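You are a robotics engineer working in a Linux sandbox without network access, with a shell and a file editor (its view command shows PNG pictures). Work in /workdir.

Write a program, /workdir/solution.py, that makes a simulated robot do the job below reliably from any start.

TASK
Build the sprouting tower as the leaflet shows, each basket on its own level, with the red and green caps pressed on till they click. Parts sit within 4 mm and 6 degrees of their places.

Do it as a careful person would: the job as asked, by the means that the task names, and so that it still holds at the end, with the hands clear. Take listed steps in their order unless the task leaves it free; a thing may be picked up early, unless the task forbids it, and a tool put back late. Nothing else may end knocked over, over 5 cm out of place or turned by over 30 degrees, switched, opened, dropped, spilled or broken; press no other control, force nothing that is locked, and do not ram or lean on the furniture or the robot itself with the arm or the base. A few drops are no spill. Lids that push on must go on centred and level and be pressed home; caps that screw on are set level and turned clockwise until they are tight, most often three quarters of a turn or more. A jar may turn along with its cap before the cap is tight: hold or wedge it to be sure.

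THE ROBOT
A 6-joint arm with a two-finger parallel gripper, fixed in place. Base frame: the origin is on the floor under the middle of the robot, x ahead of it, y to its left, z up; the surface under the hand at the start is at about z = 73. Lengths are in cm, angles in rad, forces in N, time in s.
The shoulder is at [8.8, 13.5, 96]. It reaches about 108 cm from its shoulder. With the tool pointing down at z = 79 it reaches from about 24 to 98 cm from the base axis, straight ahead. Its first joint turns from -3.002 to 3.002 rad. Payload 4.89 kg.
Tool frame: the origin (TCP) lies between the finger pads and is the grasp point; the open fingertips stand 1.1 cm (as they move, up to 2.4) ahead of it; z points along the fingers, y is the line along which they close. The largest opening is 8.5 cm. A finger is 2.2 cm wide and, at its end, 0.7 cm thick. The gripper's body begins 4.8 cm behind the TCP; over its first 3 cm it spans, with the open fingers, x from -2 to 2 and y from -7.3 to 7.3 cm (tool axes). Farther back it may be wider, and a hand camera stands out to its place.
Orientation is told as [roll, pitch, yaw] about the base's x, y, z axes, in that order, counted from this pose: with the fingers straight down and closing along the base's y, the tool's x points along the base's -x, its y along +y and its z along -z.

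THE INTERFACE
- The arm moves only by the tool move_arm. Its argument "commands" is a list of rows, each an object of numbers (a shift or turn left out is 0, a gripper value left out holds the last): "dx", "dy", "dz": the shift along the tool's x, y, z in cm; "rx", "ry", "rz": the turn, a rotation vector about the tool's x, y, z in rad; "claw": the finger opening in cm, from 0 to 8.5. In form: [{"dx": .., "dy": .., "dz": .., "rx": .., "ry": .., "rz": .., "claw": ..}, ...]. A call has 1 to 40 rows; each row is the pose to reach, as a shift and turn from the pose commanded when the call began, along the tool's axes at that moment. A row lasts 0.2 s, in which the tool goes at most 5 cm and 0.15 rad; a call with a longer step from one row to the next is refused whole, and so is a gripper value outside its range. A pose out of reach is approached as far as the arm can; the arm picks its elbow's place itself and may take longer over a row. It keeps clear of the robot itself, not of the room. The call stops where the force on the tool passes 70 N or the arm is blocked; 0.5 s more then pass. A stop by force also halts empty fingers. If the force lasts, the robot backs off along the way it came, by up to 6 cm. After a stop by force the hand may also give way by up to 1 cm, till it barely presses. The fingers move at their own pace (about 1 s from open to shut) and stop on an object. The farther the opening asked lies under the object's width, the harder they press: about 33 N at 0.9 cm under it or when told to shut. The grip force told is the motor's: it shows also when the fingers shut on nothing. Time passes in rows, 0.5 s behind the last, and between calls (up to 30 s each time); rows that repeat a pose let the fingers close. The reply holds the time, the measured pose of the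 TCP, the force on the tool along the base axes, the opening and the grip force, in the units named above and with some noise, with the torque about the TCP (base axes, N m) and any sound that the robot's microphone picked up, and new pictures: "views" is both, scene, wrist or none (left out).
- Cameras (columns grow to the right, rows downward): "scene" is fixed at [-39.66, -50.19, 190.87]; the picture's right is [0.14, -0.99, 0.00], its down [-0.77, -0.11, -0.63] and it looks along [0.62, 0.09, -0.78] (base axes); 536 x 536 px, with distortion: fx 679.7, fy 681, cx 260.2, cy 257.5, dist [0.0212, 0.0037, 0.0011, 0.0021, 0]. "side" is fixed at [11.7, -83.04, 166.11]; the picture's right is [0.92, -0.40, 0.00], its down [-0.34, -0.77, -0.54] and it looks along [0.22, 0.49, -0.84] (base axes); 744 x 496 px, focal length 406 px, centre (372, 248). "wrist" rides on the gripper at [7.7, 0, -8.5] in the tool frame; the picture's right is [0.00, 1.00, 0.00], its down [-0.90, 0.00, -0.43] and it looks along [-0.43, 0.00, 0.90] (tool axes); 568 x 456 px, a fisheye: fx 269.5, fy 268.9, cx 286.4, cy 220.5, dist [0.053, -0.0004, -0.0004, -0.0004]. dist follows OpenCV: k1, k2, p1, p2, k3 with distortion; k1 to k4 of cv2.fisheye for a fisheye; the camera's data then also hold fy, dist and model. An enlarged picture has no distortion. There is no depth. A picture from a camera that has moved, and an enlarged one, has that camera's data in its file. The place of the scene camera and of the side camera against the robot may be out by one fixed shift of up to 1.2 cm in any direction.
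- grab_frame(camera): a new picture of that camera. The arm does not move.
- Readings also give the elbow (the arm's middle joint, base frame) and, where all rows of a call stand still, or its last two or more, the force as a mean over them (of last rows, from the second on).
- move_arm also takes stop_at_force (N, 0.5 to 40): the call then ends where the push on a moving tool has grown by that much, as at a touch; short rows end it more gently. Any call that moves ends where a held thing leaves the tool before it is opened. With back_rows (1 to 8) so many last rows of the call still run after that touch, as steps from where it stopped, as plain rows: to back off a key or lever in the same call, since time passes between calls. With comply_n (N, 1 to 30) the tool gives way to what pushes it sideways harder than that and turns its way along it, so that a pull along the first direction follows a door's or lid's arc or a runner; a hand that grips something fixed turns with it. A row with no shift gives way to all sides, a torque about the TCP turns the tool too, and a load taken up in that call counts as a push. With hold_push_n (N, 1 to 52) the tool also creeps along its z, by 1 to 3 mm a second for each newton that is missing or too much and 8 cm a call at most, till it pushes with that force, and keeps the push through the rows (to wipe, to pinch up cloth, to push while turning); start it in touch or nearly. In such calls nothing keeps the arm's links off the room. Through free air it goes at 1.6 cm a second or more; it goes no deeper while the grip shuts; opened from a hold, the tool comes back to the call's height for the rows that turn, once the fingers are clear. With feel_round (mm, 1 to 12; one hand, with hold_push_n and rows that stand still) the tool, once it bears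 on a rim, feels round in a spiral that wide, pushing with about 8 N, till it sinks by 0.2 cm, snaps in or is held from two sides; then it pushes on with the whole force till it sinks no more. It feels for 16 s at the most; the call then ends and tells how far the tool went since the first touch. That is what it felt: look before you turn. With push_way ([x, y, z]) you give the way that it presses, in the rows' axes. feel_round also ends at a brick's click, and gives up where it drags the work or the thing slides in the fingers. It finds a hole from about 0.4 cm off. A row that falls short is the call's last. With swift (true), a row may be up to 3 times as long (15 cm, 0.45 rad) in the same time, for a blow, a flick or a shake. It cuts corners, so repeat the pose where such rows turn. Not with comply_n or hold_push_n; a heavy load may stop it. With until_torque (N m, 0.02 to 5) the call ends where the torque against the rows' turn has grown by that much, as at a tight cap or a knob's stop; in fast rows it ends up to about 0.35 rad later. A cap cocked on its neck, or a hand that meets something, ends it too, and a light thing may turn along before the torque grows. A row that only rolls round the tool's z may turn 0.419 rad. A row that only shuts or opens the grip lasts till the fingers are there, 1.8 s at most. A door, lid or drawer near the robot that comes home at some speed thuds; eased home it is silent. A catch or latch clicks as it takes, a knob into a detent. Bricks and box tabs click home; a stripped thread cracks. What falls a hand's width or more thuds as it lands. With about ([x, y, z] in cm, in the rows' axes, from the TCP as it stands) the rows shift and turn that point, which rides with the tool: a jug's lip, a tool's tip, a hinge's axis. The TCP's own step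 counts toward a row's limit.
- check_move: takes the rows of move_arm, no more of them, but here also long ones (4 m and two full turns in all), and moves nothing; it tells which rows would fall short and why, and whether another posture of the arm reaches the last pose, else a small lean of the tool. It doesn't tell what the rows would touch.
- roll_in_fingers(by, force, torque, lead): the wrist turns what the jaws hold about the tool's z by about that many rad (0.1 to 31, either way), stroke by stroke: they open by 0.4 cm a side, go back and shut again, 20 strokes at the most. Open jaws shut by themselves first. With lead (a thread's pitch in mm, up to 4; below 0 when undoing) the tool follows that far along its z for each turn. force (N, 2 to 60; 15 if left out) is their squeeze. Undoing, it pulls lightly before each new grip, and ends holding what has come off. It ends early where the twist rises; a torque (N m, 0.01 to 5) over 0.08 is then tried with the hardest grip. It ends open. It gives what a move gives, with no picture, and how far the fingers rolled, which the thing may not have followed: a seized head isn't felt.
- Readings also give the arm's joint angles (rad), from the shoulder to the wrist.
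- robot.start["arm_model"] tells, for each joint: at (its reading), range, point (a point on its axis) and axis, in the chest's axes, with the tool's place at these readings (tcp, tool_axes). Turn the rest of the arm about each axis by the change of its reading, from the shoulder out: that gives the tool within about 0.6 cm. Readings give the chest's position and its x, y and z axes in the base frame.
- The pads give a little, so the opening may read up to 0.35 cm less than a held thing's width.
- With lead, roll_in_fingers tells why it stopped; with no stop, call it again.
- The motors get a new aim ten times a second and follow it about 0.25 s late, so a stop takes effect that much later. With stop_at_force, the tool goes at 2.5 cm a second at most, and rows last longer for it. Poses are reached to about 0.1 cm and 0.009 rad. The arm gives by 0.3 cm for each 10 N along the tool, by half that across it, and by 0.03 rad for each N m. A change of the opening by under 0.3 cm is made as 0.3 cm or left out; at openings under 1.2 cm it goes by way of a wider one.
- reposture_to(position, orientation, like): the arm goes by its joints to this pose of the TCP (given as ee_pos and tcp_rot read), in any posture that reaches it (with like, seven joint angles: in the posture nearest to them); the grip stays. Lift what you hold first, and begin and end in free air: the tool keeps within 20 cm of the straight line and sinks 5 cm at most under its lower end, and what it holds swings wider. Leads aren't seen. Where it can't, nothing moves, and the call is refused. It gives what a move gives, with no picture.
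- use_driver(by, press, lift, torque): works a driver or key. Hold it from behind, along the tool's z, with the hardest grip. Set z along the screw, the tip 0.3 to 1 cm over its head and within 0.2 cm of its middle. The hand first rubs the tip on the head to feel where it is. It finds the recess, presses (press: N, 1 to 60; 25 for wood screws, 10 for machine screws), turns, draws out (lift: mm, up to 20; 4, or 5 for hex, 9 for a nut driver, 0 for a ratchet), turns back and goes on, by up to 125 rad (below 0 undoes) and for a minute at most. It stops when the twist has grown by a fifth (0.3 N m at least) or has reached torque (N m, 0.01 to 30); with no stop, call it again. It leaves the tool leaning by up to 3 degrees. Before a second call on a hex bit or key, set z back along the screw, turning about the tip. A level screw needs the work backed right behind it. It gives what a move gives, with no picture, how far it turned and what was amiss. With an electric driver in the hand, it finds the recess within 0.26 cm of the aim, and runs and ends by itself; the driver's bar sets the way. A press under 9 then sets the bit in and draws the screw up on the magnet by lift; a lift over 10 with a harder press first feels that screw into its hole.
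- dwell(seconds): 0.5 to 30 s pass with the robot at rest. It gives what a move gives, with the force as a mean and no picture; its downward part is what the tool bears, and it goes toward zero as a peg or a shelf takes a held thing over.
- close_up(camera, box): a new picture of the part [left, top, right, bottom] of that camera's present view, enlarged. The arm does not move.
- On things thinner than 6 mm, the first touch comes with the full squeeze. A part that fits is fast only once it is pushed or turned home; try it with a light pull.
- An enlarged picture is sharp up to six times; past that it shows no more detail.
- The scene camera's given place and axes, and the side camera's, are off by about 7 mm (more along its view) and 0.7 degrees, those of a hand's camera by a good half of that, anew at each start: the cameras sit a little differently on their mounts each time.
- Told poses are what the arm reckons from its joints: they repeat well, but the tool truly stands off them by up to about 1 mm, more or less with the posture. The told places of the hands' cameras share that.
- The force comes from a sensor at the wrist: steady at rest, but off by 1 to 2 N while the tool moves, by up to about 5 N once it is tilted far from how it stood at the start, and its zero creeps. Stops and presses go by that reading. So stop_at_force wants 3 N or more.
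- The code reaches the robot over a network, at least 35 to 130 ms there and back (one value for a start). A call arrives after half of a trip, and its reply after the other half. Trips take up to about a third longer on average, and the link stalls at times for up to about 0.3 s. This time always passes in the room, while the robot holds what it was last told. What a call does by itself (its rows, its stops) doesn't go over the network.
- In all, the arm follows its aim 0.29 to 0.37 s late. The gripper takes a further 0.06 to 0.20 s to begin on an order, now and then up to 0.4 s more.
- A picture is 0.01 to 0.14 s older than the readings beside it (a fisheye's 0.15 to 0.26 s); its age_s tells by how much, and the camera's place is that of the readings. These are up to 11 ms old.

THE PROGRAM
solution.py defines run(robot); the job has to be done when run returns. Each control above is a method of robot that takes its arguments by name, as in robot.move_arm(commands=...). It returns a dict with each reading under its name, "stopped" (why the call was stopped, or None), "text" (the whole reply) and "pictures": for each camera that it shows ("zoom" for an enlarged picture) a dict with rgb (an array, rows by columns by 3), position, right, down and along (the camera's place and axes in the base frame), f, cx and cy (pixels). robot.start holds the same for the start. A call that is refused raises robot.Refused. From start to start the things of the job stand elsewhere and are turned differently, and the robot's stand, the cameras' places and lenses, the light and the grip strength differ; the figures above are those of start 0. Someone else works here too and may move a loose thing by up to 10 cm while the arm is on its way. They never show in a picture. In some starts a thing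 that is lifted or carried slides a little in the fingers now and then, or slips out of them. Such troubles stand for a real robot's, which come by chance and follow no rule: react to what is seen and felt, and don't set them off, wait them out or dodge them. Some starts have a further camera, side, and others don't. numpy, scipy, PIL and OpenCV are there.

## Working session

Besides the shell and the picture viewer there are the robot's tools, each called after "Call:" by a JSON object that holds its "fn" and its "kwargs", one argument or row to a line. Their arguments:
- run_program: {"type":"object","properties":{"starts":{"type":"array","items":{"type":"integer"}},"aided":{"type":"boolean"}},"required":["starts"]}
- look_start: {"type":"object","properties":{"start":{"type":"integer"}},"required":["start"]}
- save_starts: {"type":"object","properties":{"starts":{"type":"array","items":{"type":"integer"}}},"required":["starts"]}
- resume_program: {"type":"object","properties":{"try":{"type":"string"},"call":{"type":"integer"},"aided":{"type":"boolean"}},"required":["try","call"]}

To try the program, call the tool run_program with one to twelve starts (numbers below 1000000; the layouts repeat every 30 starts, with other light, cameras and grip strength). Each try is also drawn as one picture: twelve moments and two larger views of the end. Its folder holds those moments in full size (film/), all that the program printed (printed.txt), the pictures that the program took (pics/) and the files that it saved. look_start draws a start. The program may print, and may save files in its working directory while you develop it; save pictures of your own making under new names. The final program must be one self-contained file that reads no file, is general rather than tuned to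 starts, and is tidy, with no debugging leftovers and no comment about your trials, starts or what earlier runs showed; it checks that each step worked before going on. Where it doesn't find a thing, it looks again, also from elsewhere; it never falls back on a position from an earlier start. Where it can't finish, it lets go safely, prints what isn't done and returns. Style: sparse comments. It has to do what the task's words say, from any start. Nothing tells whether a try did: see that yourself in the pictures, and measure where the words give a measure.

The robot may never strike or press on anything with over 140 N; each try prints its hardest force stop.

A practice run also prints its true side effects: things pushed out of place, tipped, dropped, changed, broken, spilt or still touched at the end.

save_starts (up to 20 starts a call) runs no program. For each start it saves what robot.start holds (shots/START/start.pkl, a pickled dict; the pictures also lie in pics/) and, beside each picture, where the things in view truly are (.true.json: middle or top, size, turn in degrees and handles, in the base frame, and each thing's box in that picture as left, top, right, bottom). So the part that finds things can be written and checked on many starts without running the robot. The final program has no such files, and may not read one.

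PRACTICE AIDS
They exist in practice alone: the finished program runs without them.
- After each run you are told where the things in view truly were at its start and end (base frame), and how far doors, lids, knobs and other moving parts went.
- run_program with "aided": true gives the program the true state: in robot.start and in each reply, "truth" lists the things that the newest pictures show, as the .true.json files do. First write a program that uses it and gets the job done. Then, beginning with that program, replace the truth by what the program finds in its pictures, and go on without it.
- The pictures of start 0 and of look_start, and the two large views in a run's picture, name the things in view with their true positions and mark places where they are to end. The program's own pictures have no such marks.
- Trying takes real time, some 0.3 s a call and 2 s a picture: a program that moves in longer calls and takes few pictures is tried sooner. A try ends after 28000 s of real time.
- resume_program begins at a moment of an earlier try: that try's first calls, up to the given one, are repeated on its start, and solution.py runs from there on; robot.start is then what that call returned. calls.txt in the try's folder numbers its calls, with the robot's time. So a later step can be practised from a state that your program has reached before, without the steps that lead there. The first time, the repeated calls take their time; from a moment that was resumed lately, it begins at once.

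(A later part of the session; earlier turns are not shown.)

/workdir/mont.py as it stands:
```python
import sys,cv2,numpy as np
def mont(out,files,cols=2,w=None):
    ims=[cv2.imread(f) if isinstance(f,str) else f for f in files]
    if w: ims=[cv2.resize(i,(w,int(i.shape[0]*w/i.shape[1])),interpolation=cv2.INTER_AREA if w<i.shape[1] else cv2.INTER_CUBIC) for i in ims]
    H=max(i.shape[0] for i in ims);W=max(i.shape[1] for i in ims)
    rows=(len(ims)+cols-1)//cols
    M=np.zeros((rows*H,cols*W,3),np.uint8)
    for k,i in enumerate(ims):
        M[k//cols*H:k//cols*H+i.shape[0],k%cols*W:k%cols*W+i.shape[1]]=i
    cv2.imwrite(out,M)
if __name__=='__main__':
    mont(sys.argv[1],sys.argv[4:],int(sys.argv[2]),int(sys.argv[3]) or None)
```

```bash
cd /workdir && cat src/e_ground.py src/f_bench.py
```

```text
# ---------------------------------------------------------------- the table

def patch(centre, reach, step):
    """A square grid of points on the table round the centre."""
    line = np.arange(-reach, reach + step / 2, step)
    return np.stack(np.broadcast_arrays(centre[0] + line, centre[1] + line[:, None], TABLE), -1)


def disc(radius):
    return cv2.getStructuringElement(cv2.MORPH_ELLIPSE, (2 * int(radius) + 1,) * 2)


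class Ground:
    """The trays, the bare table and whatever else stands on it, such as the leaflet."""
    STEP, REACH = 0.3, 69.0

    def __init__(self, views, base):
        self.cells = patch(base.pose.p, self.REACH, self.STEP)
        wood = blue = np.zeros(self.cells.shape[:2], np.float32)
        for view in views:
            pixels = view.pixels(self.cells + 0.6 * UP)
            seen = view.sees(self.cells, pixels)
            wood, blue = (np.maximum(layer, view.read(view.colour(name), pixels) * seen)
                          for layer, name in ((wood, "wood"), (blue, "blue")))
        self.trays = self.find_trays(np.float32(blue - 1.5 * wood + 0.2))
        top = (wood > 0.5) | (self.inset(self.cells) > -1) | (np.linalg.norm(self.cells - base.pose.p, axis=-1) < 13)
        top = cv2.morphologyEx(cv2.medianBlur(np.uint8(top), 9), cv2.MORPH_OPEN, disc(8))
        labels = cv2.connectedComponents(cv2.morphologyEx(top, cv2.MORPH_CLOSE, disc(8)))[1]
        self.top = labels == labels[len(labels) // 2, len(labels) // 2]
        self.columns = np.vstack([self.rims(), self.walls()])

    def find_trays(self, evidence):
        half, hits = len(evidence) // 2, []
        box = tuple(int(n) | 1 for n in TRAY_SIZE / self.STEP)
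        for degrees in np.arange(0, 180, 0.75):
            warp = cv2.getRotationMatrix2D((half, half), degrees, 1)
            cover = cv2.blur(cv2.warpAffine(evidence, warp, evidence.shape), box, borderType=cv2.BORDER_CONSTANT)
            for _ in range(2):
                _, score, _, peak = cv2.minMaxLoc(cover)
                cv2.circle(cover, peak, min(box), -9, -1)
                centre = upright(*self.cells[half, half], np.radians(degrees))
                hits.append((score, centre @ Pose(self.STEP * np.array([peak[0] - half, peak[1] - half, 0]))))
        trays = []
        for score, tray in sorted(hits, key=lambda hit: -hit[0]):
            if score > 0.5 and all(apart(tray.p, other.p) > TRAY_SIZE.min() for other in trays):
                trays.append(tray)
        return trays

    def inset(self, points):
        """How far the points lie inside a tray's outline."""
        depths = [(TRAY_SIZE / 2 - np.abs(tray.local(points)[..., :2])).min(-1) for tray in self.trays]
        return np.max(depths + [np.full(np.shape(points)[:-1], -99.0)], axis=0)

    def height(self, points):
        return np.where(self.inset(points) > 0, TRAY_FLOOR, TABLE)

    def on_table(self, points):
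        u, v = np.clip(np.rint((points - self.cells[0, 0]) / self.STEP).astype(int), 0, len(self.top) - 1).T[:2]
        return self.top[v, u]

    def spots(self, centre, reach, step=0.5):
        """Points on the table and the trays within that reach of the centre."""
        points = patch(centre, reach, step).reshape(-1, 3)
        points[:, 2] = self.height(points)
        return points[self.on_table(points) & (np.hypot(*(points - centre).T[:2]) <= reach)]

    def rims(self):
        cells = self.cells.reshape(-1, 3)
        cells = cells[np.abs(self.inset(cells) - 0.4) < self.STEP / 2]
        return np.column_stack([cells[:, :2], np.tile([TRAY_RIM, 0.4, 0], (len(cells), 1))])

    def walls(self):
        """Whatever is not table and lies behind some table counts as an obstacle as tall as the leaflet."""
        depth = cv2.distanceTransform(np.uint8(~self.top), cv2.DIST_L2, 5)[::6, ::6] * self.STEP
        cells, depth = (layer[(depth > 0.6) & (depth < 8)] for layer in (self.cells[::6, ::6], depth))
        inwards = unit((SHOULDER - cells) * (1, 1, 0))
        behind = np.mean([self.on_table(cells + d * inwards) for d in range(9, 40, 3)], axis=0) > 0.5
        tops = np.minimum(TABLE + 3 + 4 * depth, LEAFLET_TOP)
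        return np.column_stack([cells[:, :2], tops, np.tile([1.1, 0], (len(cells), 1))])[behind]


def gaps(balls, columns):
    """How far each ball's middle lies beside and above each column that is near."""
    low, high = balls[:, :2].min(0) - 12 - columns[:, 3:4], balls[:, :2].max(0) + 12 + columns[:, 3:4]
    x, y, top, outer, inner = columns[((columns[:, :2] > low) & (columns[:, :2] < high)).all(1)].T
    far = np.hypot(balls[:, :1] - x, balls[:, 1:2] - y)
    return np.maximum(far - outer, inner - far), balls[:, 2:3] - top


def clearance(balls, columns):
    beside, above = gaps(balls, columns)
    distance = np.where((beside > 0) & (above > 0), np.hypot(beside, above), np.maximum(beside, above))
    return float((distance - balls[:, 3:]).min(initial=9.0))


def headroom(balls, columns, aside, over):
    """How far the balls must rise to be so much over every column that they pass so near."""
    beside, above = gaps(balls, columns)
    return float(np.where(beside - balls[:, 3:] < aside, balls[:, 3:] + over - above, 0).max(initial=0.0))


# ---------------------------------------------------------------- knowing the bench

def base_with_pins(pose):
    return [Part(BASE, pose)] + [Part(PIN, pose @ Pose(corner + UP * BASE_TOP)) for corner in CORNERS]


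def lid(centre, top, inner=0.0):
    """A column that stands for everything not yet known beyond a distance from the centre."""
    return np.array([[centre[0], centre[1], top, 300.0, inner]])


class Bench:
    """Where everything is, and how the hand gets about among it."""

    def __init__(self, robot):
        self.arm = Arm(robot)
        self.loose, self.tower, self.lost = [], [], []
        self.held = self.ground = self.lost_at = None
        self.scenery = lid(SHOULDER, LEAFLET_TOP)

    @property
    def parts(self):
        return self.loose + self.tower

    def columns(self, skip=None):
        return np.vstack([self.scenery] + [part.columns() for part in self.parts if part is not skip])

    def balls(self, hand):
        balls = body_balls(hand, self.arm.width)
        if self.held:
            balls = np.vstack([balls, np.pad(hand(self.held.skin), ((0, 0), (0, 1)))])
        return balls

    def travel(self, goal):
        """Goes to the goal over everything in the way, rising and sinking straight at the ends."""
        a, b = posture(self.arm.hand), posture(goal)
        count = 2 + int(max(apart(self.arm.hand.p, goal.p) / 2.5, np.abs(b - a)[3:].max() / 0.12))
        poses, columns = [hand_at(joints) for joints in np.linspace(a, b, count)], self.columns()
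        if not self.held:
            columns = np.vstack([columns] + [(*part.middle[:2], part.skin[:, 2].max(), 9, 0) for part in self.loose])
        least = np.array([pose.p[2] + headroom(self.balls(pose), columns, 3.0, 2.5) for pose in poses])
        heights = least.copy()
        for i, j in itertools.combinations(range(count), 2):
            heights[i:j + 1] = np.maximum(heights[i:j + 1], np.linspace(least[i], least[j], j - i + 1))
        self.arm.glide(*[pose.raised(height - pose.p[2]) for pose, height in zip(poses, heights)], goal,
                       step=3.0 if self.held else 4.0)

    def hover(self, point, height, spin=0.0):
        """Holds the camera at that height over the point, or higher if something is in the way."""
        axes = hand_axes(bearing(point - SHOULDER) + spin)
        hand = Pose((point[0], point[1], height) - axes @ self.arm.eye.p, axes)
        for _ in range(30):
            hand = hand.raised(headroom(self.balls(hand), self.columns(), 2.0, 2.0))
            if stretch(hand.raised(3)) < 78:
                break
            hand = hand.shifted(-2 * unit((hand.p - SHOULDER) * (1, 1, 0)))
        self.travel(hand)

    def look_down(self, point, height, spin=0.0):
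        self.hover(point, height, spin)
        return self.arm.look()

    def find_base(self):
        view, outward = self.arm.first_view, bearing(self.arm.hand.p - SHOULDER)
        for angle in [*sorted(np.arange(-1.8, 1.0, 0.55), key=lambda angle: abs(angle + 0.4)), outward]:
            hits = hunt(BASE, False, [view], patch(view.pose.p, 60, 0.8).reshape(-1, 3), [])
            if hits and hits[0][0] > 0.55:
                return hits[0][1]
            view = self.look_down(SHOULDER + 48 * heading(angle), TABLE + 41)
        raise Trouble("the base is nowhere to be seen")

    def calibrate(self, base, views):
        """Finds how the camera sits on the hand, and the base with its pins, from views of the base."""
        sightings = []
        for view in views:
            trial = base.copy()
            if locate([trial], [view], [1.8, 1.8, 1.0, 0, 0, 0]) > 0.7:
                sightings.append((view.told, view.pose.local(trial.pose.p)))

        def misses(x):
            mount = self.arm.mount @ Pose(x[:3], turn(x[3:6]))
            return np.r_[np.ravel([(told @ mount)(point) - (*x[6:], TABLE) for told, point in sightings]) / 0.05,
                         x[:3] / 0.5, x[3:6] / 0.008]

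        if len(sightings) < 4:
            raise Trouble("the base was not seen clearly")
        x = least_squares(misses, np.r_[np.zeros(6), base.pose.p[:2]], loss="soft_l1").x
        self.arm.mount.nudge(x[:6])
        trials = [base_with_pins(upright(*x[6:], TABLE, yaw)) for yaw in np.arange(0, 2 * np.pi / 3, 0.02)]
        self.tower = max(trials, key=lambda group: support(group[1:], views[-2:]))
        fit(self.tower, views, [0.3, 0.3, 0, 0, 0, 0.05], mount=self.arm.mount)
        if support(self.tower, views) < 0.65:
            raise Trouble("the views of the base do not agree")

    def survey(self):
        self.scenery = lid(SHOULDER, LEAFLET_TOP)
        base = self.find_base()
        azimuth, far = bearing(base.pose.p - SHOULDER), apart(base.pose.p, SHOULDER)
        views = [self.look_down(SHOULDER + (far - 2) * heading(azimuth + angle), TABLE + 41) for angle in (0.42, -0.42, 0)]
        hits = hunt(BASE, False, views[-1:], patch(base.pose.p, 14, 0.6).reshape(-1, 3), [])
        if not hits:
            raise Trouble("the base was not found again")
        base, close = hits[0][1], []
        self.scenery = np.vstack([lid(base.pose.p, LEAFLET_TOP, 19), lid(base.pose.p, TABLE + 12)])
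        for spin, height, ahead, aside in ((0, 28, 9, 0), (1.5, 24, 3, -3), (-1.5, 24, 3, -3)):
            shift = turn(UP * (azimuth + spin)) @ (ahead, aside * np.sign(spin), 0)
            self.hover(base.pose.p - shift, TABLE + height, spin)
            close.append(self.arm.zoom(base.skin))
        self.calibrate(base, views + close)
        base = self.tower[0]
        self.ground = Ground(views, base)
        self.scenery = np.vstack([self.ground.columns, lid(base.pose.p, TABLE + 12)])
        for tray in self.ground.trays:
            outward = turn(UP * bearing(tray.p - SHOULDER))
            views += [self.look_down(tray.p + outward @ (-7, aside, 0), TABLE + 31) for aside in (-8, 8)]
        self.ground = Ground(views, base)
        self.scenery = self.ground.columns
        self.loose, self.lost = [], [kind for kind, count in KIT.items() for _ in range(count)]
        spots = self.ground.spots(base.pose.p, self.ground.REACH)
        self.take_in(views, spots[self.ground.inset(spots) > -12], False)

    def take_in(self, views, spots, fallen=True):
        for part in take_stock(self.lost, views, spots, self.parts, fallen):
            self.lost.remove(part.kind)
            self.loose.append(part)

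    def refresh(self):
        """Checks that the loose parts in view are where they were, and follows those that are not."""
        view = self.arm.look()
        for part in list(self.loose):
            if view.sees(part.skin, view.pixels(part.skin)).mean() < 0.8 or view.scale(part.middle) < 6:
                continue
            others = [other for other in self.parts if other is not part]
            if locate([part.copy()], [view], [0.4, 0.4, 0, 0, 0, 0], others=others) < 0.4:
                lying = part.pose.lean > 1
                for score, hit in hunt(part.kind, lying, [view], self.ground.spots(part.middle, 12), others)[:1]:
                    if score > 0.7 and fits(hit, others):
                        part.pose = hit.pose

    def lose(self, part):
        self.lost.append(part.kind)
        self.lost_at = part.middle

    def two_views(self, centre):
        outward = turn(UP * bearing(centre - SHOULDER))
        return [self.look_down(centre + outward @ (-6, aside, 0), TABLE + 31) for aside in (-7, 7)]

    def search(self, kind):
        """Looks for a part that has gone astray, first where it went and then all over the bench."""
        places = [(place.p, 30) for place in [*self.ground.trays, self.tower[0].pose]]
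        places += [(place + 24 * heading(angle), 22) for place, _ in places for angle in np.arange(4) * np.pi / 2 + 0.8]
        for centre, reach in places if self.lost_at is None else [(self.lost_at, 20)] + places:
            if kind in self.lost and self.ground.on_table(centre) and 25 < apart(centre, SHOULDER) < 110:
                self.take_in(self.two_views(centre), self.ground.spots(centre, reach))

    def find_tower(self):
        """Finds the tower again when it is not where it was."""
        base = self.tower[0]
        views = self.two_views(base.pose.p)
        trials = [[part.copy() for part in self.tower]]
        if locate(trials[0], views, [1.0, 1.0, 0, 0, 0, 0.15]) < 0.6:
            for _, hit in hunt(BASE, False, views, patch(base.pose.p, 14, 0.6).reshape(-1, 3), [])[:1]:
                for yaw in np.arange(-1.04, 1.05, 0.025):
                    moved = upright(*hit.pose.p[:2], TABLE, base.pose.yaw + yaw) @ base.pose.inverse()
                    trials.append([Part(part.kind, moved @ part.pose) for part in self.tower])
        best = max(trials, key=lambda group: support(group, views))
        fit(best, views, [0.3, 0.3, 0, 0, 0, 0.05])
        if support(best, views) < 0.5:
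            raise Trouble("the tower is not seen")
        self.tower = best
```

```bash
cd /workdir && cat src/g_hands.py src/h_task.py src/z_dev.py
```

```text
# ---------------------------------------------------------------- taking and putting down

YAWS = np.arange(24) * np.pi / 12
LYING = np.pi / 2


class Grip:
    """A pose of the hand with the width between its fingers, and the opening that frees them."""

    def __init__(self, hand, width, cost=0.0, spare=1.6):
        self.hand, self.width, self.cost, self.opening = hand, width, cost, width + spare


def pinch(point, axes, width, past=0.0):
    """The hand with its fingertips so far past the point."""
    return Pose(point - axes[:, 2] * (fingertip(width) - past), axes)


def upright_grips(part):
    kind, pose = part.kind, part.pose
    if kind is DISH:
        return [Grip(pinch(pose(DISH_WALL * heading(side) + UP * kind.nip), hand_axes(pose.yaw + side + flip), kind.width),
                     kind.width, 2 - spare, spare)
                for side in np.pi * np.array([1 / 3, 1, 5 / 3]) for flip in (-LYING, LYING) for spare in (1.6, 1.0)]
    tilts = (0, 0.2, 0.35, 0.5, -0.25) if kind in POSTS else (0,)
    return [Grip(pinch(pose(UP * (kind.nip + 1.2)), hand_axes(yaw, tilt), kind.width, 1.2), kind.width, 5 * abs(tilt))
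            for yaw in YAWS for tilt in tilts]


def turning_grips(part):
    """Grips on a slender part that does not stand on its foot; the tilted ones can turn it a quarter."""
    kind, toward = part.kind, bearing(-part.pose.axis)
    if part.pose.lean > 2.4:
        return [Grip(pinch(part.middle + UP * 0.3, hand_axes(yaw, tilt), kind.width, 0.5), kind.width)
                for yaw in YAWS for tilt in (-0.75, 0.75)]
    grips = []
    for tilt, flip, spare in itertools.product((0, 0.55, 0.7, 0.85, 0.95), (0, 1), (1.6, 0.9)):
        axes = hand_axes(toward + np.pi, -tilt) if flip else hand_axes(toward, tilt)
        along = 0.2 + 1.1 * np.cos(tilt) if kind in CAPS else kind.nip + 0.3
        tips = part.pose(UP * along) + UP * (0.25 + 1.1 * np.sin(tilt) - kind.radius)
        grips.append(Grip(pinch(tips, axes, kind.width), kind.width, 2 - spare, spare))
    if kind in CAPS:
        grips += [Grip(pinch(part.middle + UP * lift, hand_axes(toward + flip, tilt), kind.height), kind.height,
                       4 - spare + abs(tilt) + 2 * lift, spare)
                  for flip in (-LYING, LYING) for tilt in (0, -0.3, 0.3) for lift in (-0.6, -0.2, 0.15) for spare in (1.6, 0.9)]
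    return grips


def resting_grips(held, width, spots, lean):
    """Poses of the hand that put the held part down on the spots, with about that lean."""
    tilts = np.array(sorted(np.linspace(-1.1, 1.1, 111), key=abs))
    misses = np.array([abs((Pose(R=hand_axes(0, tilt)) @ held.pose).lean - lean) for tilt in tilts])
    grips = []
    for allowed in (0.03, 0.13) if held.kind in CAPS else (0.03,):
        for tilt, yaw in itertools.product(tilts[misses < allowed][:1], YAWS[::2]):
            axes = hand_axes(yaw, tilt)
            part = Part(held.kind, Pose(R=axes) @ held.pose)
            foot = np.r_[part.middle[:2], part.skin[:, 2].min()]
            grips += [Grip(Pose(spot - foot, axes), width, 8 * allowed + 0.3 * k, 1.0) for k, spot in enumerate(spots)]
    return grips


def first(options, trouble):
    for option in options:
        return option
    raise Trouble(trouble)


class Handler(Bench):
    def __init__(self, robot):
        super().__init__(robot)
        self.failures, self.held_width = [], 0.0

    def effort(self, hand, opening, columns):
        """How awkward a pose of the hand is; infinite if it cannot be had."""
        spin, reach = abs(posture(hand)[5]), stretch(hand)
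        if spin > 2.85 or not 24 < reach < 80 or stretch(hand.raised(14)) > 80.3:
            return np.inf
        balls = body_balls(hand, opening)
        room = clearance(balls, columns)
        if room < 0.1 or (balls[:, 2] - balls[:, 3] < self.ground.height(balls[:, :3])).any():
            return np.inf
        return (1.5 * max(2.0 - room, 0) ** 2 + 0.12 * spin ** 2 + 0.1 * max(34 - reach, 0)
                + 0.15 * hand.angle_to(self.arm.hand) + sum(2.0 for tried in self.failures if tried.near(hand, 2, 0.5)))

    def ranked(self, grips, skip=None):
        """The grips that can be had, the handiest first."""
        columns = self.columns(skip)
        costs = [grip.cost + self.effort(grip.hand, grip.opening, columns) for grip in grips]
        for index in np.argsort(costs)[:24]:
            if np.isfinite(costs[index]) and self.arm.reaches(grips[index].hand):
                yield grips[index]

    def study(self, part, views):
        """Fits a loose part to close views; a cap is tried both ways round."""
        others = [other for other in self.parts if other is not part]
        lying = abs(part.pose.lean - LYING) < 0.7
        trials = [part.copy()]
        if part.kind in CAPS:
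            trials.append(Part(part.kind, part.pose @ Pose(UP * part.kind.height, DOWN)))
        spin = 0.4 if lying else 0.1 if part.kind.folds else 0
        scores = [locate([trial], views, [0.7, 0.7, 0.3, 0, 0, spin], others=others) for trial in trials]
        if max(scores) < 0.55:
            self.loose.remove(part)
            self.lose(part)
            raise Trouble(f"the {part.kind.name} is not where it was")
        part.pose = trials[int(np.argmax(scores))].pose
        sunk, ray = self.ground.height(part.middle) - part.skin[:, 2].min(), part.middle - views[-1].pose.p
        if abs(sunk) < 0.35:
            part.pose = part.pose.shifted(ray * sunk / ray[2])

    def just_above(self, hand, opening, part):
        hand = hand.raised(2)
        return hand.raised(headroom(body_balls(hand, opening), part.columns(), 2.0, 1.5))

    def pick(self, part, choose, views=()):
        """Takes hold of the part with the grip that choose() gives, after a close look from just above."""
        grip, name = choose(), part.kind.name
        for _ in range(4):
            above, before = self.just_above(grip.hand, grip.opening, part), part.middle
            self.arm.grip(grip.opening)
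            self.travel(above)
            self.refresh()
            if apart(before, part.middle) < 1:
                self.study(part, [*views, self.arm.zoom(part.skin)])
            grip, views = choose(), ()
            if apart(grip.hand.p, above.p) < 0.9 and above.angle_to(grip.hand) < 0.3:
                break
        else:
            raise Trouble(f"the {name} does not hold still")
        if abs(grip.opening - self.arm.width) > 0.3:
            self.arm.grip(grip.opening)
        self.arm.glide(grip.hand.raised(above.p[2] - grip.hand.p[2]))
        self.failures.append(grip.hand)
        if self.arm.feel(grip.hand, 5, 0.8) and self.arm.hand.p[2] > grip.hand.p[2] + 0.35:
            raise Trouble(f"the fingers met something over the {name}")
        self.arm.grip(grip.width - 0.9)
        if not max(grip.width - 0.45, 0.15) < self.arm.width < grip.width + 0.35:
            self.arm.grip(grip.opening)
            raise Trouble(f"the fingers missed the {name}")
        self.failures.pop()
        self.loose.remove(part)
        self.held, self.held_width = Part(part.kind, self.arm.measured.inverse() @ part.pose), self.arm.width
        self.arm.glide(self.arm.hand.raised(3))

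    def in_hand(self):
        """The held part, in the base frame."""
        return Part(self.held.kind, self.arm.measured @ self.held.pose)

    def check_hold(self, view):
        """Finds how the part sits in the fingers, where it may have slid."""
        best, score = None, 0.0
        for spread in ([0.3, 0.15, 0.3, 0.01, 0.04, 0], [0.9, 0.15, 1.3, 0.02, 0.35, 0]):
            if score < 0.8:
                part = self.in_hand()
                spread[5] = 0.03 if part.kind.folds else 0
                trial = locate([part], [view], spread, self.arm.measured.R, self.tower)
                best, score = (part, trial) if trial > score + 0.03 else (best, score)
        if score < 0.5:
            raise Trouble(f"the {self.held.kind.name} is not seen in the hand")
        self.held.pose = self.arm.measured.inverse() @ best.pose

    def let_go(self):
        part = self.in_hand()
        self.arm.grip(self.held_width + 1.0)
        self.held = None
        self.arm.glide(self.just_above(self.arm.hand, self.arm.width, part), step=2.0)
        return part

    def clear_spots(self, part):
        """Places on the trays with much room for the part, the best first."""
        spots = self.ground.spots(self.tower[0].pose.p, self.ground.REACH, 2.0)
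        spots = spots[self.ground.inset(spots) > part.kind.radius + 3]
        columns = np.vstack([other.columns() for other in self.parts if other is not part])
        room = (np.hypot(*(spots[:, None] - columns[:, :3]).T[:2]) - columns[:, 3:4]).min(0) - part.kind.radius
        merit = (np.minimum(room, 8) - 0.15 * np.abs(np.hypot(*(spots - SHOULDER).T[:2]) - 60)
                 - 0.12 * np.hypot(*(spots - part.middle).T[:2]))
        chosen = []
        for index in np.argsort(-merit):
            if room[index] > 2.5 and len(chosen) < 5 and all(apart(spots[index], other) > 7 for other in chosen):
                chosen.append(spots[index])
        return chosen

    def rests_for(self, held, width, spots, leans, skip=None):
        for lean in leans:
            yield from self.ranked(resting_grips(held, width, spots, lean), skip)

    def put_down(self):
        """Puts the held part on a clear spot, on its foot if the grip allows."""
        spots, name = self.clear_spots(self.in_hand()), self.held.kind.name
        for look in (True, False):
            hand = first(self.rests_for(self.held, self.held_width, spots, (0, LYING)), f"no room for the {name}").hand
            self.travel(hand.raised(3))
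            if look:
                before = self.held.pose
                self.check_hold(self.arm.zoom(self.in_hand().skin))
                if before.near(self.held.pose, 0.4, 0.05):
                    break
        self.arm.feel(hand.raised(-0.3), 4, 1.1)
        part = self.let_go()
        if part.pose.lean < 0.3:
            part.pose = upright(*part.middle[:2], self.ground.height(part.middle), part.pose.yaw)
        self.loose.append(part)
        return part

    def turn_up(self, part):
        """Gets a part a step nearer to standing: on to its foot, or else on to a spot with more room."""
        self.hover(part.middle - 2 * unit((part.middle - SHOULDER) * (1, 1, 0)), TABLE + 17 + part.kind.height / 2)
        self.refresh()
        views = [self.arm.zoom(part.skin)]
        self.study(part, views)
        if part.pose.lean < 0.3:
            return part
        spots = self.clear_spots(part)

        def choose():
            return first((grip for lean in (0, LYING) for grip in self.ranked(turning_grips(part), part)
                          if any(self.rests_for(Part(part.kind, grip.hand.inverse() @ part.pose), grip.width, spots, [lean], part))),
                         f"the {part.kind.name} cannot be taken")

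        self.pick(part, choose, views)
        return self.put_down()

    def fetch(self, kind):
        """Takes a part of this kind upright."""
        self.search(kind)
        part = first(sorted((part for part in self.loose if part.kind is kind),
                            key=lambda part: (part.pose.lean > 0.3, apart(part.middle, SHOULDER))), f"no {kind.name} is found")
        for _ in range(4):
            if part.pose.lean > 0.3:
                part = self.turn_up(part)

        def choose():
            grips = upright_grips(part) if part.pose.lean < 0.3 else []
            return first(self.ranked(grips, part), f"the {kind.name} cannot be taken")

        self.pick(part, choose)


# ---------------------------------------------------------------- the job

def leaflet_steps():
    """Each part in its turn, with its seat over the base and how far it slides on to it."""
    steps, level = [(GREEN_BASKET, UP * BASE_WELL, 2.1)], BASE_TOP
    for post, basket in ((LONG_POST, PURPLE_BASKET), (SHORT_POST, YELLOW_BASKET)):
        steps += [(post, corner + UP * level, 1.5) for corner in CORNERS]
        level += post.height - PEG
        floor = UP * (level + DISH_FLOOR)
        steps += [(DISH, UP * level, PEG), (RED_CAP, floor, 1.5), (basket, floor, 2.4)]
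        level += EAR_TOP
    return steps + [(DOME, floor, 5.6)] + [(GREEN_CAP, corner + UP * level, 1.4) for corner in CORNERS]


class Builder(Handler):
    def mates(self, kind, seat):
        """The parts that a part at this seat goes on to."""
        if kind is DISH:
            return self.tower[-3:]
        return [[part for part in self.tower if part.kind in (BASE, PIN, DISH, *POSTS) and apart(part.pose.p, seat.p) < 1][-1]]

    def seat_grip(self, offset):
        base, kind = self.tower[0].pose, self.held.kind
        grips = []
        for yaw in np.arange(3) * 2 * np.pi / 3 if kind.folds else YAWS:
            hand = base @ upright(*offset, yaw) @ self.held.pose.inverse()
            grips.append(Grip(hand, self.held_width, 0.15 * max(9 - apart(hand(self.arm.eye.p), base.p), 0), 1.0))
        return first(self.ranked(grips), f"the hand has no room at the seat of the {kind.name}")

    def line_up(self, offset, depth):
        """Brings the held part over its seat, and returns that seat as seen from there."""
        kind = self.held.kind
        for _ in range(3):
            hand, before = self.seat_grip(offset).hand, self.held.pose
            seat = hand @ before
            away = 0 if kind.slender else 3 * unit((seat.p - hand(self.arm.eye.p)) * (1, 1, 0))
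            self.travel(hand.shifted(UP * (depth + (2.6 if kind.slender else 2.0)) + away))
            part, mates = self.in_hand(), self.mates(kind, seat)
            near = np.vstack([mate.skin for mate in mates])
            near = near[(near[:, 2] > seat.p[2] - 1.2) & (np.hypot(*(near - seat.p).T[:2]) < (6 if kind is RED_CAP else kind.radius + 5))]
            view = self.arm.zoom(np.vstack([part.skin[part.skin[:, 2] < part.pose.p[2] + 7], near]))
            self.check_hold(view)
            if not before.near(self.held.pose, 1.0, 0.08):
                continue
            part, copies = self.in_hand(), [mate.copy() for mate in mates]
            others = [part] + [other for other in self.tower if other not in mates]
            if locate(copies, [view], [0.3, 0.3, 0, 0, 0, 0.02 if kind is DISH else 0], others=others) < 0.45:
                self.find_tower()
                continue
            seat = copies[0].pose @ mates[0].pose.inverse() @ seat
            return seat if kind.folds else Pose(seat.p, swing(part.pose.axis, UP) @ part.pose.R)
        raise Trouble(f"the {kind.name} could not be lined up with its seat")

    def sits(self, part):
        """Whether a picture shows the part at that place."""
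        seen = part.copy()
        spread = [0.3, 0.3, 0.3, 0.05, 0.05, 0.05 if part.kind.folds else 0]
        score = locate([seen], [self.arm.zoom(part.skin)], spread, others=self.tower)
        return score > 0.45 and np.linalg.norm(seen.skin - part.skin, axis=1).max() < 0.55

    def place(self, offset, depth):
        kind = self.held.kind
        seat = self.line_up(offset, depth)
        hand, clicks = seat @ self.held.pose.inverse(), self.arm.clicks
        self.arm.glide(hand.raised(depth + 2.0), hand.raised(depth + 0.6), step=1.5)
        self.arm.feel(hand.raised(-0.7 if kind in CAPS else -0.3), 10 if kind in CAPS else 5, depth + 1.0)
        if self.arm.measured.p[2] > hand.p[2] + 0.5 and any(apart(tried.p, hand.p) < 3 for tried in self.failures):
            self.arm.push(8, feel_round=3)
        part = Part(kind, seat)
        if self.arm.measured.p[2] > hand.p[2] + 0.5 or not (kind.slender or self.sits(part)):
            self.failures.append(hand)
            self.arm.glide(self.arm.hand.raised(hand.p[2] + depth + 2.0 - self.arm.hand.p[2]), step=1.0)
            raise Trouble(f"the {kind.name} did not go on to its seat")
        self.let_go()
        if not self.sits(part):
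            self.lose(part)
            raise Trouble(f"the {kind.name} did not stay on its seat")
        self.tower.append(Part(kind, self.tower[0].pose @ upright(*offset)))
        if kind in CAPS and self.arm.clicks == clicks:
            self.press(part)

    def press(self, cap):
        """Presses a cap home with the shut fingertips."""
        clicks, top = self.arm.clicks, cap.pose(UP * cap.kind.height)
        hand = first(self.ranked([Grip(pinch(top, hand_axes(yaw), 0), 0, spare=0) for yaw in YAWS], self.tower[-1]),
                     "the cap cannot be pressed").hand
        self.arm.grip(0)
        self.travel(hand.raised(1.5))
        self.arm.feel(hand.raised(-0.4), 5, 1.2)
        for force in (22, 36, 52):
            if self.arm.clicks == clicks:
                self.arm.push(force)
        self.arm.glide(self.arm.hand.raised(5), step=1.5)
        if self.arm.clicks == clicks:
            raise Trouble(f"the {cap.kind.name} did not click")

    def recover(self):
        """Notes a part that has left the fingers, and gets the hand free."""
        self.arm.follow(spaced([self.arm.hand, self.arm.hand.raised(2)], 1.0))
        if self.held and self.arm.width < self.held_width - 0.22:
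            self.lose(self.in_hand())
            self.held = None

    def step(self, kind, offset, depth):
        count, self.failures, setbacks = len(self.tower), [], 0
        for attempts_left in range(11, -1, -1):
            try:
                if self.held and (setbacks > 2 or self.in_hand().pose.lean > 0.6):
                    self.put_down()
                if not self.held:
                    setbacks = 0
                    self.fetch(kind)
                return self.place(offset, depth)
            except Trouble:
                if not attempts_left or len(self.tower) > count:
                    raise
                setbacks += 1
                self.recover()

    def build(self):
        self.survey()
        for step in leaflet_steps():
            self.step(*step)
        self.arm.glide(self.arm.hand.raised(12))


def run(robot):
    Builder(robot).build()




# ================================================================ development only
import pickle, time, os, traceback
np.set_printoptions(precision=2, suppress=True, linewidth=200)
DEV = dict(n=0, b=None, views=[], k=0, t=time.time())
def log(*a):
    with open('log.txt', 'a') as f: print(f"[{DEV['n']}]", *a, file=f)
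def shout(*a): log(*a); print(f"[{DEV['n']}]", *a)
class Spy:
    def __init__(s, robot): s.r = robot; s.start = robot.start; s.Refused = robot.Refused
    def __getattr__(s, name):
        f = getattr(s.r, name)
        def call(**kw):
            r = f(**kw); DEV['n'] += 1
            if name == 'check_move':
                if 'every row' not in r['text']: log('check', r['text'][:130])
            elif name not in ('grab_frame', 'close_up'):
                extra = [l for l in r['text'].split('\n') if l.split(':')[0] not in ('joints allow a turn about the tool\'s z of','time','ee_pos','tcp_rot','force','wrist_torque','width','finger_force','joint angles','elbow','chest position','chest axes','mean force','truth')]
                rows = kw.get('commands', [{}])
                if extra or r['stopped'] or len(kw) > 2 or 'claw' in rows[0]:
                    log(name[:4], {k: v for k, v in kw.items() if k not in ('commands', 'views')} or rows[0].get('claw', ''), 't', r['time'], np.array(r['ee_pos']), 'F', r['force'], 'w', r['width'], r['finger_force'], ' | '.join(extra).replace('the force on the tool changed by as much as was asked; the commanded pose now lies on the row\'s line, as far along as the tool got', 'touch')[:260])
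            return r
        return call
_view = Arm.view
def view(s, pic):
    v = _view(s, pic); v.call = DEV['n']; v.drawn = []; v.rgb = pic['rgb']; flush(); DEV['views'].append(v)
    with open('views.pkl', 'ab') as f: pickle.dump((v.call, s.measured.p, s.measured.R, s.width, s.mount.p, s.mount.R), f)
    return v
Arm.view = view
def flush():
    for v in DEV['views']:
        if v.drawn:
            im = (255 * (v.rgb[..., ::-1] / 255.) ** .75).astype(np.uint8).copy()
            for px, o in v.drawn:
                for (a, b), oo in zip(px, o): cv2.circle(im, (int(round(a)), int(round(b))), 1, (0, 0, 255) if oo else (255, 128, 0), -1)
            cv2.putText(im, str(v.call), (4, 18), 0, .6, (0, 255, 255), 2); cv2.imwrite(f'o{v.call:04d}.jpg', im)
    DEV['views'].clear()
_locate = locate
def locate(group, views, spread, axes=np.eye(3), others=()):
    import sys
    who = sys._getframe(1).f_code.co_name; p0 = group[0].pose
    sc = _locate(group, views, spread, axes, others)
    if who not in ('hunt', 'refresh', 'calibrate'):
        log(' fit', who, group[0].kind.name, len(group), f'{sc:.2f}', group[0].pose.p, 'd', (group[0].pose.p - p0.p) @ axes, (turn_of(group[0].pose.R @ p0.R.T) @ axes * 57.3).round(1), 'view', views[-1].call)
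        for v in views[-1:]:
            for p in group:
                pts, n, o = visible_edges(p, v, [*group, *others], 9.); px = v.pixels(pts); k = v.sees(pts, px); v.drawn.append((px[k], o[k]))
    elif who == 'refresh' and sc < .5: log(' refresh', group[0].kind.name, f'{sc:.2f}', p0.p)
    return sc
def trace(cls, name, after=None):
    f = getattr(cls, name)
    def g(s, *a, **k):
        try: r = f(s, *a, **k)
        except Trouble as e:
            if not hasattr(e, 'seen'): e.seen = 1; shout('TROUBLE in', name, str(e)[:130])
            raise
        if after: after(s, r, *a)
        return r
    setattr(cls, name, g)
def dump(s):
    P = lambda L: [(p.kind.name, p.pose.p, p.pose.R) for p in L]
    return dict(loose=P(s.loose), tower=P(s.tower), lost=[k.name for k in s.lost], mount=(s.arm.mount.p, s.arm.mount.R), trays=[(t.p, t.R) for t in s.ground.trays], top=np.packbits(s.ground.top), cols=s.ground.columns, c=s.ground.cells[230, 230], eye=(s.arm.eye.p, s.arm.eye.R))
def restore(s, d):
    K = {k.name: k for k in [*KIT, BASE, PIN]}; P = lambda L: [Part(K[n], Pose(p, R)) for n, p, R in L]
    s.loose, s.tower, s.lost = P(d['loose']), P(d['tower']), [K[n] for n in d['lost']]
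    s.arm.mount.p, s.arm.mount.R = d['mount']; g = s.ground = Ground.__new__(Ground); s.arm.eye = Pose(*d['eye'])
    g.cells = patch(d['c'], g.REACH, g.STEP); n = len(g.cells); g.top = np.unpackbits(d['top'])[:n * n].reshape(n, n) > 0
    g.trays = [Pose(*t) for t in d['trays']]; s.scenery = g.columns = d['cols']
def save(s, *a):
    DEV['done'] = len(s.tower) - 4
    pickle.dump(dump(s), open(f"state{DEV['n']:04d}.pkl", 'wb')); log('=== state saved; tower', len(s.tower) - 4, s.tower[-1].kind.name, 'real', round(time.time() - DEV['t']), 'sim', s.arm.reply['time'])
def surveyed(s, *a):
    if s.lost: shout('not found', [k.name for k in s.lost])
    for p in s.loose: log('  ', p.kind.name, p.middle, round(bearing(p.pose.axis), 2) if p.pose.lean > 1 else '')
    log('mount', s.arm.mount.p, turn_of(s.arm.mount.R) * 100, 'base', s.tower[0].pose.p, round(s.tower[0].pose.yaw, 3), 'lost', [k.name for k in s.lost]); save(s)
trace(Builder, 'survey', surveyed); trace(Builder, 'step', save)
trace(Builder, 'pick', lambda s, g, *a: log('picked', a[0].kind.name, 'posture', posture(s.arm.hand), 'stretch', round(stretch(s.arm.hand))))
for _n in ('place', 'turn_up', 'travel', 'study', 'fetch', 'put_down', 'check_hold', 'line_up', 'press'): trace(Builder, _n)
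trace(Builder, 'find_tower', lambda s, r: shout('found tower', s.tower[0].pose.p, round(s.tower[0].pose.yaw, 3)))
trace(Builder, 'lose', lambda s, r, p: shout('lost', p.kind.name, p.middle))
trace(Builder, 'line_up', lambda s, r, *a: log('seat', r.p, 'hand z', round((r @ s.held.pose.inverse()).p[2], 2)))
_take = Bench.take_in
def take_in(s, views, spots, fallen=True):
    n = len(s.loose); _take(s, views, spots, fallen)
    if fallen: shout('took in', [(p.kind.name, p.middle.round(1).tolist(), round(p.pose.lean, 1)) for p in s.loose[n:]])
Bench.take_in = take_in
_refresh = Bench.refresh
def refresh(s):
    old = [p.middle for p in s.loose]; _refresh(s)
    for p, m in zip(s.loose, old):
        if apart(p.middle, m) > 0.01: shout('moved', p.kind.name, m, p.middle)
Bench.refresh = refresh
RESUME = None
_run = run
def run(robot):
    spy = Spy(robot)
    if RESUME:
        src = pickle.loads(RESUME[0]); DEV['n'] = RESUME[1]
        spy.start = dict(robot.start, pictures=robot.grab_frame(camera='wrist')['pictures']); DEV['n'] += 1
        Builder.survey = lambda s: restore(s, src)
        _steps = leaflet_steps(); globals()['leaflet_steps'] = lambda: _steps[len(src['tower']) - 4:RESUME[2]]
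    try: _run(spy)
    except Exception: print(traceback.format_exc()[-500:]); log(traceback.format_exc())
    flush(); print('real', round(time.time() - DEV['t']), 'steps done', DEV.get('done'))
```

View /workdir/start0/pics/000_side.png

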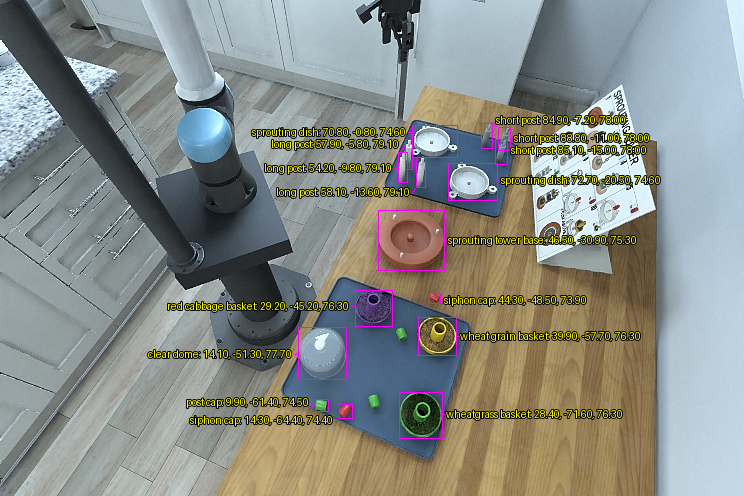

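```bash
cd /workdir && ls runs shots && cat lib.py c4.py && nproc && cat runs/008_start0/log.txt | head -70
```

```text
runs:
002_start0
003_start0
004_start0
005_start0
005_start1
005_start10
005_start12
005_start13
005_start16
005_start17
005_start18
005_start2
005_start3
005_start4
005_start7
006_start0
007_start0
008_start0
008_start1
009_start0

shots:
0
1
10
11
12
13
14
15
16
17
18
19
2
3
4
5
6
7
8
9
import glob,pickle,time,sys
for f in sorted(glob.glob('/workdir/src/[a-y]_*.py')): exec(compile(open(f).read(),f,'exec'))
from mont import mont
np.set_printoptions(precision=2,suppress=True,linewidth=200)
NAMES={'sprouting tower base':BASE,'sprouting dish':DISH,'long post':LONG_POST,'short post':SHORT_POST,'wheatgrass basket':GREEN_BASKET,'red cabbage basket':PURPLE_BASKET,'wheat grain basket':YELLOW_BASKET,'clear dome':DOME,'siphon cap':RED_CAP,'post cap':GREEN_CAP}
def truth_parts(truth):
    out=[]
    for t in truth:
        k=NAMES.get(t['name']); 
        if k is None: continue
        c=np.array(t['centre']); yaw=np.radians(t['yaw']+90)
        if t['tilt']>45:
            R=turn(UP*yaw)@turn([0,np.pi/2,0]); out.append(Part(k,Pose(c-R[:,2]*k.height/2,R)))
        else:
            if k is DISH: c=c-1.4*heading(yaw)
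            out.append(Part(k,upright(c[0],c[1],c[2]-k.height/2 if k is not BASE else 73,yaw)))
    return out
def load(s,run='005'):
    S=pickle.load(open(f'/workdir/runs/{run}_start{s}/shots.pkl','rb')); M=Pose()
    T={(t['name'],tuple(t['centre'])):t for x in S for t in x.get('truth') or []}
    return [View(x['pic'],M,Pose(x['p'],x['R']),x['w']) for x in S],truth_parts(T.values()),M
STARTS=[0,1,3,4,7,10,13,16,17,18,2,12]
def draw(view,parts,k=1,others=None,col=(0,255,0)):
    im=cv2.resize((255*(np.clip(view.image[...,::-1],0,255)/255)**.7).astype(np.uint8),None,fx=k,fy=k,interpolation=cv2.INTER_CUBIC)
    for p in parts:
        pts,n,o=visible_edges(p,view,parts if others is None else others)[:3]; px=view.pixels(pts); s=view.sees(pts,px)
        for (u,v),oo in zip(px[s],o[s]): cv2.circle(im,(int((u+.5)*k),int((v+.5)*k)),1 if k>1 else 0,(0,0,255) if oo else (255,128,0),-1 if k>1 else 1)
    return im

import json
from PIL import Image
def runviews(run):
    out={}
    with open(f'/workdir/runs/{run}/views.pkl','rb') as f:
        while True:
            try: r=pickle.load(f)
            except EOFError: break
            out[r[0]]=r
    return out
def runview(run,call,V={}):
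    if run not in V: V[run]=runviews(run)
    _,p,R,w,mp,mR=V[run][call]
    fs=sorted(glob.glob(f'/workdir/runs/{run}/pics/*_[zw]*.png'),key=lambda f:int(f.split('/')[-1].split('_')[0]))
    f=fs[len(fs)-len(V[run])+sorted(V[run]).index(call)]
    j=json.load(open(f[:-4]+'.json')); j['rgb']=np.array(Image.open(f).convert('RGB'))
    return View(j,Pose(mp,mR),Pose(p,R),w)
from lib import *
from scipy.optimize import least_squares
def base_group(b): return [b]+[Part(PIN,b.pose@Pose(c+UP*BASE_TOP)) for c in CORNERS]
def calibrate(b,views,M):
    seen=[]
    for v in views:
        c=b.copy(); locate([c],[v],[1.6,1.6,1.,0,0,0]); seen.append(v.pose.local(c.pose.p))
    def miss(x):
        m=M@Pose(x[:3],turn(x[3:6]))
        return np.r_[np.ravel([(v.told@m)(q)-(x[6],x[7],TABLE) for v,q in zip(views,seen)])/.04,x[:3]/.5,x[3:6]/.008]
    r=least_squares(miss,np.r_[np.zeros(6),b.pose.p[:2]]); x=r.x
    M.nudge(x[:6]); b.pose=upright(x[6],x[7],TABLE)
    G=base_group(b)
    yaws=np.arange(0,2*np.pi/3,.02)
    sc=[support(base_group(Part(BASE,upright(*b.pose.p,y)))[1:],views[-2:]) for y in yaws]
    b.pose=upright(*b.pose.p,yaws[np.argmax(sc)]); G=base_group(b)
    fit(G,views,[.3,.3,0,0,0,.05],mount=M)
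    return G,np.abs(r.fun[:-6]).max()*.04,max(sc)
if __name__=='__main__':
  ims=[]
  for s in STARTS[int(sys.argv[1])::2]:
    V,T,M=load(s); base=[p for p in T if p.kind is BASE][0]; t=time.time()
    sc,b=hunt(BASE,False,V[:1],patch(V[0].pose.p,70,.8).reshape(-1,3),[])[0] ; t1=time.time()
    e0=b.pose.p-base.pose.p
    b=hunt(BASE,False,V[1:2],patch(b.pose.p,12,.6).reshape(-1,3),[])[0][1]
    G,res,ps=calibrate(b,[V[1],V[2],V[4]]+V[6:9],M); t2=time.time()
    if 0: print(s,'first',round(sc,2),e0,'M',M.p,turn_of(M.R)*100,'err',b.pose.p-base.pose.p,round(wrap(b.pose.yaw-base.pose.yaw,2*np.pi/3),3),round(res,2),round(ps,2),round(support(G,V[6:9]),2))
    g=Ground(V[:6],b); t3=time.time(); parts=list(G); sp=g.spots(b.pose.p,62); sp=sp[g.inset(sp)>-10]; o=''
    F=take_stock([k for k,n in KIT.items() for _ in range(n)],V[:6],sp,G); parts+=F
    for k,n in KIT.items():
        o+=f' {k.name}:'+','.join(f'{support([p],V[:6],parts):.2f}'+(f'({e:.1f})' if (e:=min(np.linalg.norm(q.middle-p.middle) for q in T if q.kind is k))>.25 and e<3 else '?' if e>=3 and k is not GREEN_CAP else '') for p in F if p.kind is k)+' MISS'*(n-sum(p.kind is k for p in F))
    print(s,round(res,2),o.replace(' basket','').replace(' post',''),np.diff([t,t1,t2,t3,time.time()]).round(1))
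    im=np.dstack([g.top*120]*3).astype(np.uint8)
    for c in np.vstack([g.columns]+[p.columns() for p in parts]):
        cv2.circle(im,tuple(int(x) for x in (c[:2]-g.cells[0,0,:2])/g.STEP),int(c[3]/g.STEP),(0,0,255) if c[2]>95 else (0,255,0),1)
    ims.append(im)
  mont(f'tmp/a{sys.argv[1]}.png',ims,6,320)
2
[21]    yellow basket [ 39.84 -57.76  76.48] 
[21]    purple basket [ 29.21 -45.22  76.46] 
[21]    dome [ 14.04 -51.35  77.88] 
[21]    green basket [ 28.32 -71.66  76.5 ] 
[21]    dish [ 71.74 -19.69  74.67] 
[21]    dish [69.82  0.1  74.68] 
[21]    long post [ 58.13 -13.65  79.18] 
[21]    green cap [ 32.49 -54.01  74.58] 1.55
[21]    green cap [ 20.52 -65.13  74.63] 1.44
[21]    red cap [ 44.23 -48.57  73.94] 2.18
[21]    red cap [ 14.18 -64.48  74.42] 0.37
[21]    long post [54.15 -9.87 79.18] 
[21]    short post [ 85.02 -15.1   78.11] 
[21]    long post [57.94 -5.86 79.15] 
[21]    short post [84.86 -7.31 78.07] 
[21]    short post [ 88.8  -11.1   78.13] 
[21]    green cap [  9.87 -61.41  74.52] 2.54
[21] mount [-0.2   0.13 -0.11] [-0.18 -0.37  0.8 ] base [ 46.48 -30.97  73.  ] 1.803 lost []
[21] === state saved; tower 0 pin real 61 sim 45.0
[23] move 4.6 t 68.2 [ 34.55 -54.54  95.55] F [-0.1, -0.8, 0.6] w 4.63 0.0 
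[26]  fit study green basket 1 0.96 [ 28.37 -71.63  73.56] d [ 0.05  0.03 -0.14] [-0. -0.  0.] view 26
[29] move {'stop_at_force': 5} t 76.2 [ 28.45 -71.69  79.86] F [0.1, -0.1, 0.5] w 4.63 0.0 
[30] move 2.1 t 78.4 [ 28.45 -71.69  79.87] F [-0.1, 0.0, 0.4] w 3.0 32.1 
[31] picked green basket posture [-1.45 73.86 82.87 -0.   -0.    0.4 ] stretch 65
[34]  fit check_hold green basket 1 0.92 [ 47.94 -33.61  78.6 ] d [ 0.03  0.02 -0.07] [ 0.1 -0.2  0. ] view 34
[34]  fit line_up base 1 0.92 [ 46.47 -30.95  73.  ] d [-0.01  0.02 -0.  ] [-0. -0. -0.] view 34
[34] seat [ 46.47 -30.95  74.4 ] hand z 80.7
[36] move {'stop_at_force': 5} t 92.7 [ 46.58 -31.1   80.74] F [0.2, -0.3, 0.8] w 2.95 31.9 stopped in row 22: touch
[37]  fit sits green basket 1 0.93 [ 46.55 -31.02  74.44] d [ 0.08 -0.07  0.04] [-0.  -0.2 -0. ] view 37
[38] move 4.0 t 94.6 [ 46.58 -31.1   80.75] F [0.6, -0.6, 0.2] w 3.96 0.0 
[40]  fit sits green basket 1 0.96 [ 46.53 -31.03  74.4 ] d [ 0.05 -0.08  0.  ] [-0.1 -0.1  0. ] view 40
[40] === state saved; tower 1 green basket real 108 sim 96.7
[42] move 3.4000000000000004 t 98.6 [ 46.57 -31.03  83.81] F [0.0, -0.4, 0.1] w 3.4 0.1 
[45]  fit study long post 1 0.97 [54.26 -9.85 73.43] d [ 0.11  0.02 -0.15] [-0. -0.  0.] view 45
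[48] move {'stop_at_force': 5} t 109.2 [54.23 -9.92 81.55] F [0.2, -0.6, 0.2] w 3.4 0.0 
[49] move 0.9 t 111.4 [54.22 -9.92 81.55] F [0.2, -0.5, 0.5] w 1.76 23.0 
[50] picked long post posture [-0.48 47.45 84.54  0.   -0.    0.47] stretch 40
[53]  fit check_hold long post 1 0.89 [ 44.81 -24.17  80.34] d [ 0.01 -0.07 -0.05] [-0.3 -0.3 -0. ] view 53
[53]  fit line_up pin 1 0.89 [ 44.87 -24.05  76.2 ] d [0.02 0.01 0.  ] [-0. -0.  0.] view 53
[53] seat [ 44.87 -24.05  76.2 ] hand z 84.2
[55] move {'stop_at_force': 5} t 122.8 [ 44.94 -24.04  84.23] F [0.6, -0.1, 0.9] w 1.76 23.7 stopped in row 17: touch
[56] move 2.76 t 124.4 [ 44.95 -24.03  84.23] F [0.6, 0.0, 0.4] w 2.76 0.1 
[58]  fit sits long post 1 0.87 [ 44.89 -24.08  76.21] d [ 0.02 -0.03  0.01] [-0.1 -0.2  0. ] view 58
[58] === state saved; tower 2 long post real 143 sim 126.9
[60] move 3.4000000000000004 t 129.1 [ 44.97 -24.04  91.33] F [0.6, -0.2, -0.2] w 3.44 0.0 
[63]  fit study long post 1 0.97 [58.02 -5.89 73.41] d [ 0.08 -0.03 -0.14] [-0. -0.  0.] view 63
[66] move {'stop_at_force': 5} t 138.9 [58.04 -5.89 81.6 ] F [0.3, 0.1, 0.6] w 3.44 0.0 
[67] move 0.9 t 141.4 [58.04 -5.88 81.61] F [-0.2, -0.1, 0.2] w 1.76 23.4 
[68] picked long post posture [-0.37 50.59 84.56 -0.   -0.    0.11] stretch 43
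[71]  fit check_hold long post 1 0.90 [ 41.29 -35.78  80.25] d [-0.01 -0.   -0.07] [-0.1 -0.   0. ] view 71
[71]  fit line_up pin 1 0.89 [ 41.36 -35.84  76.2 ] d [ 0.04 -0.    0.  ] [ 0. -0.  0.] view 71
[71] seat [ 41.36 -35.84  76.2 ] hand z 84.24
[73] move {'stop_at_force': 5} t 154.1 [ 41.4  -35.83  84.33] F [0.4, -0.5, 0.2] w 1.76 23.6 stopped in row 17: touch
[74] move 2.76 t 155.7 [ 41.4  -35.83  84.33] F [0.6, -0.4, 0.3] w 2.76 0.0 
[76]  fit sits long post 1 0.87 [ 41.31 -35.84  76.25] d [-0.05 -0.    0.05] [-0.2 -0.1  0. ] view 76
[76] === state saved; tower 3 long post real 179 sim 158.2
[78] move 3.4000000000000004 t 160.2 [ 41.37 -35.78  91.35] F [-0.1, -0.9, 0.1] w 3.44 0.1 
[81]  fit study long post 1 0.97 [ 58.2  -13.69  73.43] d [ 0.07 -0.04 -0.15] [-0.  0.  0.] view 81
[84] move {'stop_at_force': 5} t 170.3 [ 58.2  -13.72  81.56] F [-0.1, -0.4, 0.5] w 3.44 0.0 
[85] move 0.9 t 172.5 [ 58.21 -13.72  81.57] F [0.5, -0.8, 0.3] w 1.76 25.1 
[86] picked long post posture [-0.51 52.27 84.54  0.   -0.   -0.02] stretch 44
[89]  fit check_hold long post 1 0.93 [ 53.31 -33.13  80.26] d [-0.1  -0.02  0.05] [ 0.2  0.4 -0. ] view 89
[89]  fit line_up pin 1 0.90 [ 53.29 -32.99  76.2 ] d [0.01 0.01 0.  ] [-0. -0.  0.] view 89
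[89] seat [ 53.29 -32.99  76.2 ] hand z 84.32
[91] move {'stop_at_force': 5} t 184.5 [ 53.27 -32.89  84.28] F [0.2, -0.8, 0.3] w 1.76 24.2 stopped in row 17: touch
[92] move 2.76 t 185.9 [ 53.27 -32.89  84.28] F [-0.1, -0.4, 0.1] w 2.8 0.0 
[94]  fit sits long post 1 0.89 [ 53.24 -33.02  76.18] d [-0.05 -0.02 -0.02] [-0.1 -0.  -0. ] view 94
[94] === state saved; tower 4 long post real 217 sim 188.5
[96] move 1.98 t 190.2 [ 53.24 -32.9   91.21] F [0.2, -0.9, 0.3] w 2.0 0.0 
[99]  fit study dish 1 0.91 [69.79  0.1  73.6 ] d [-0.02  0.    0.02] [ 0. -0. -0.] view 99
```

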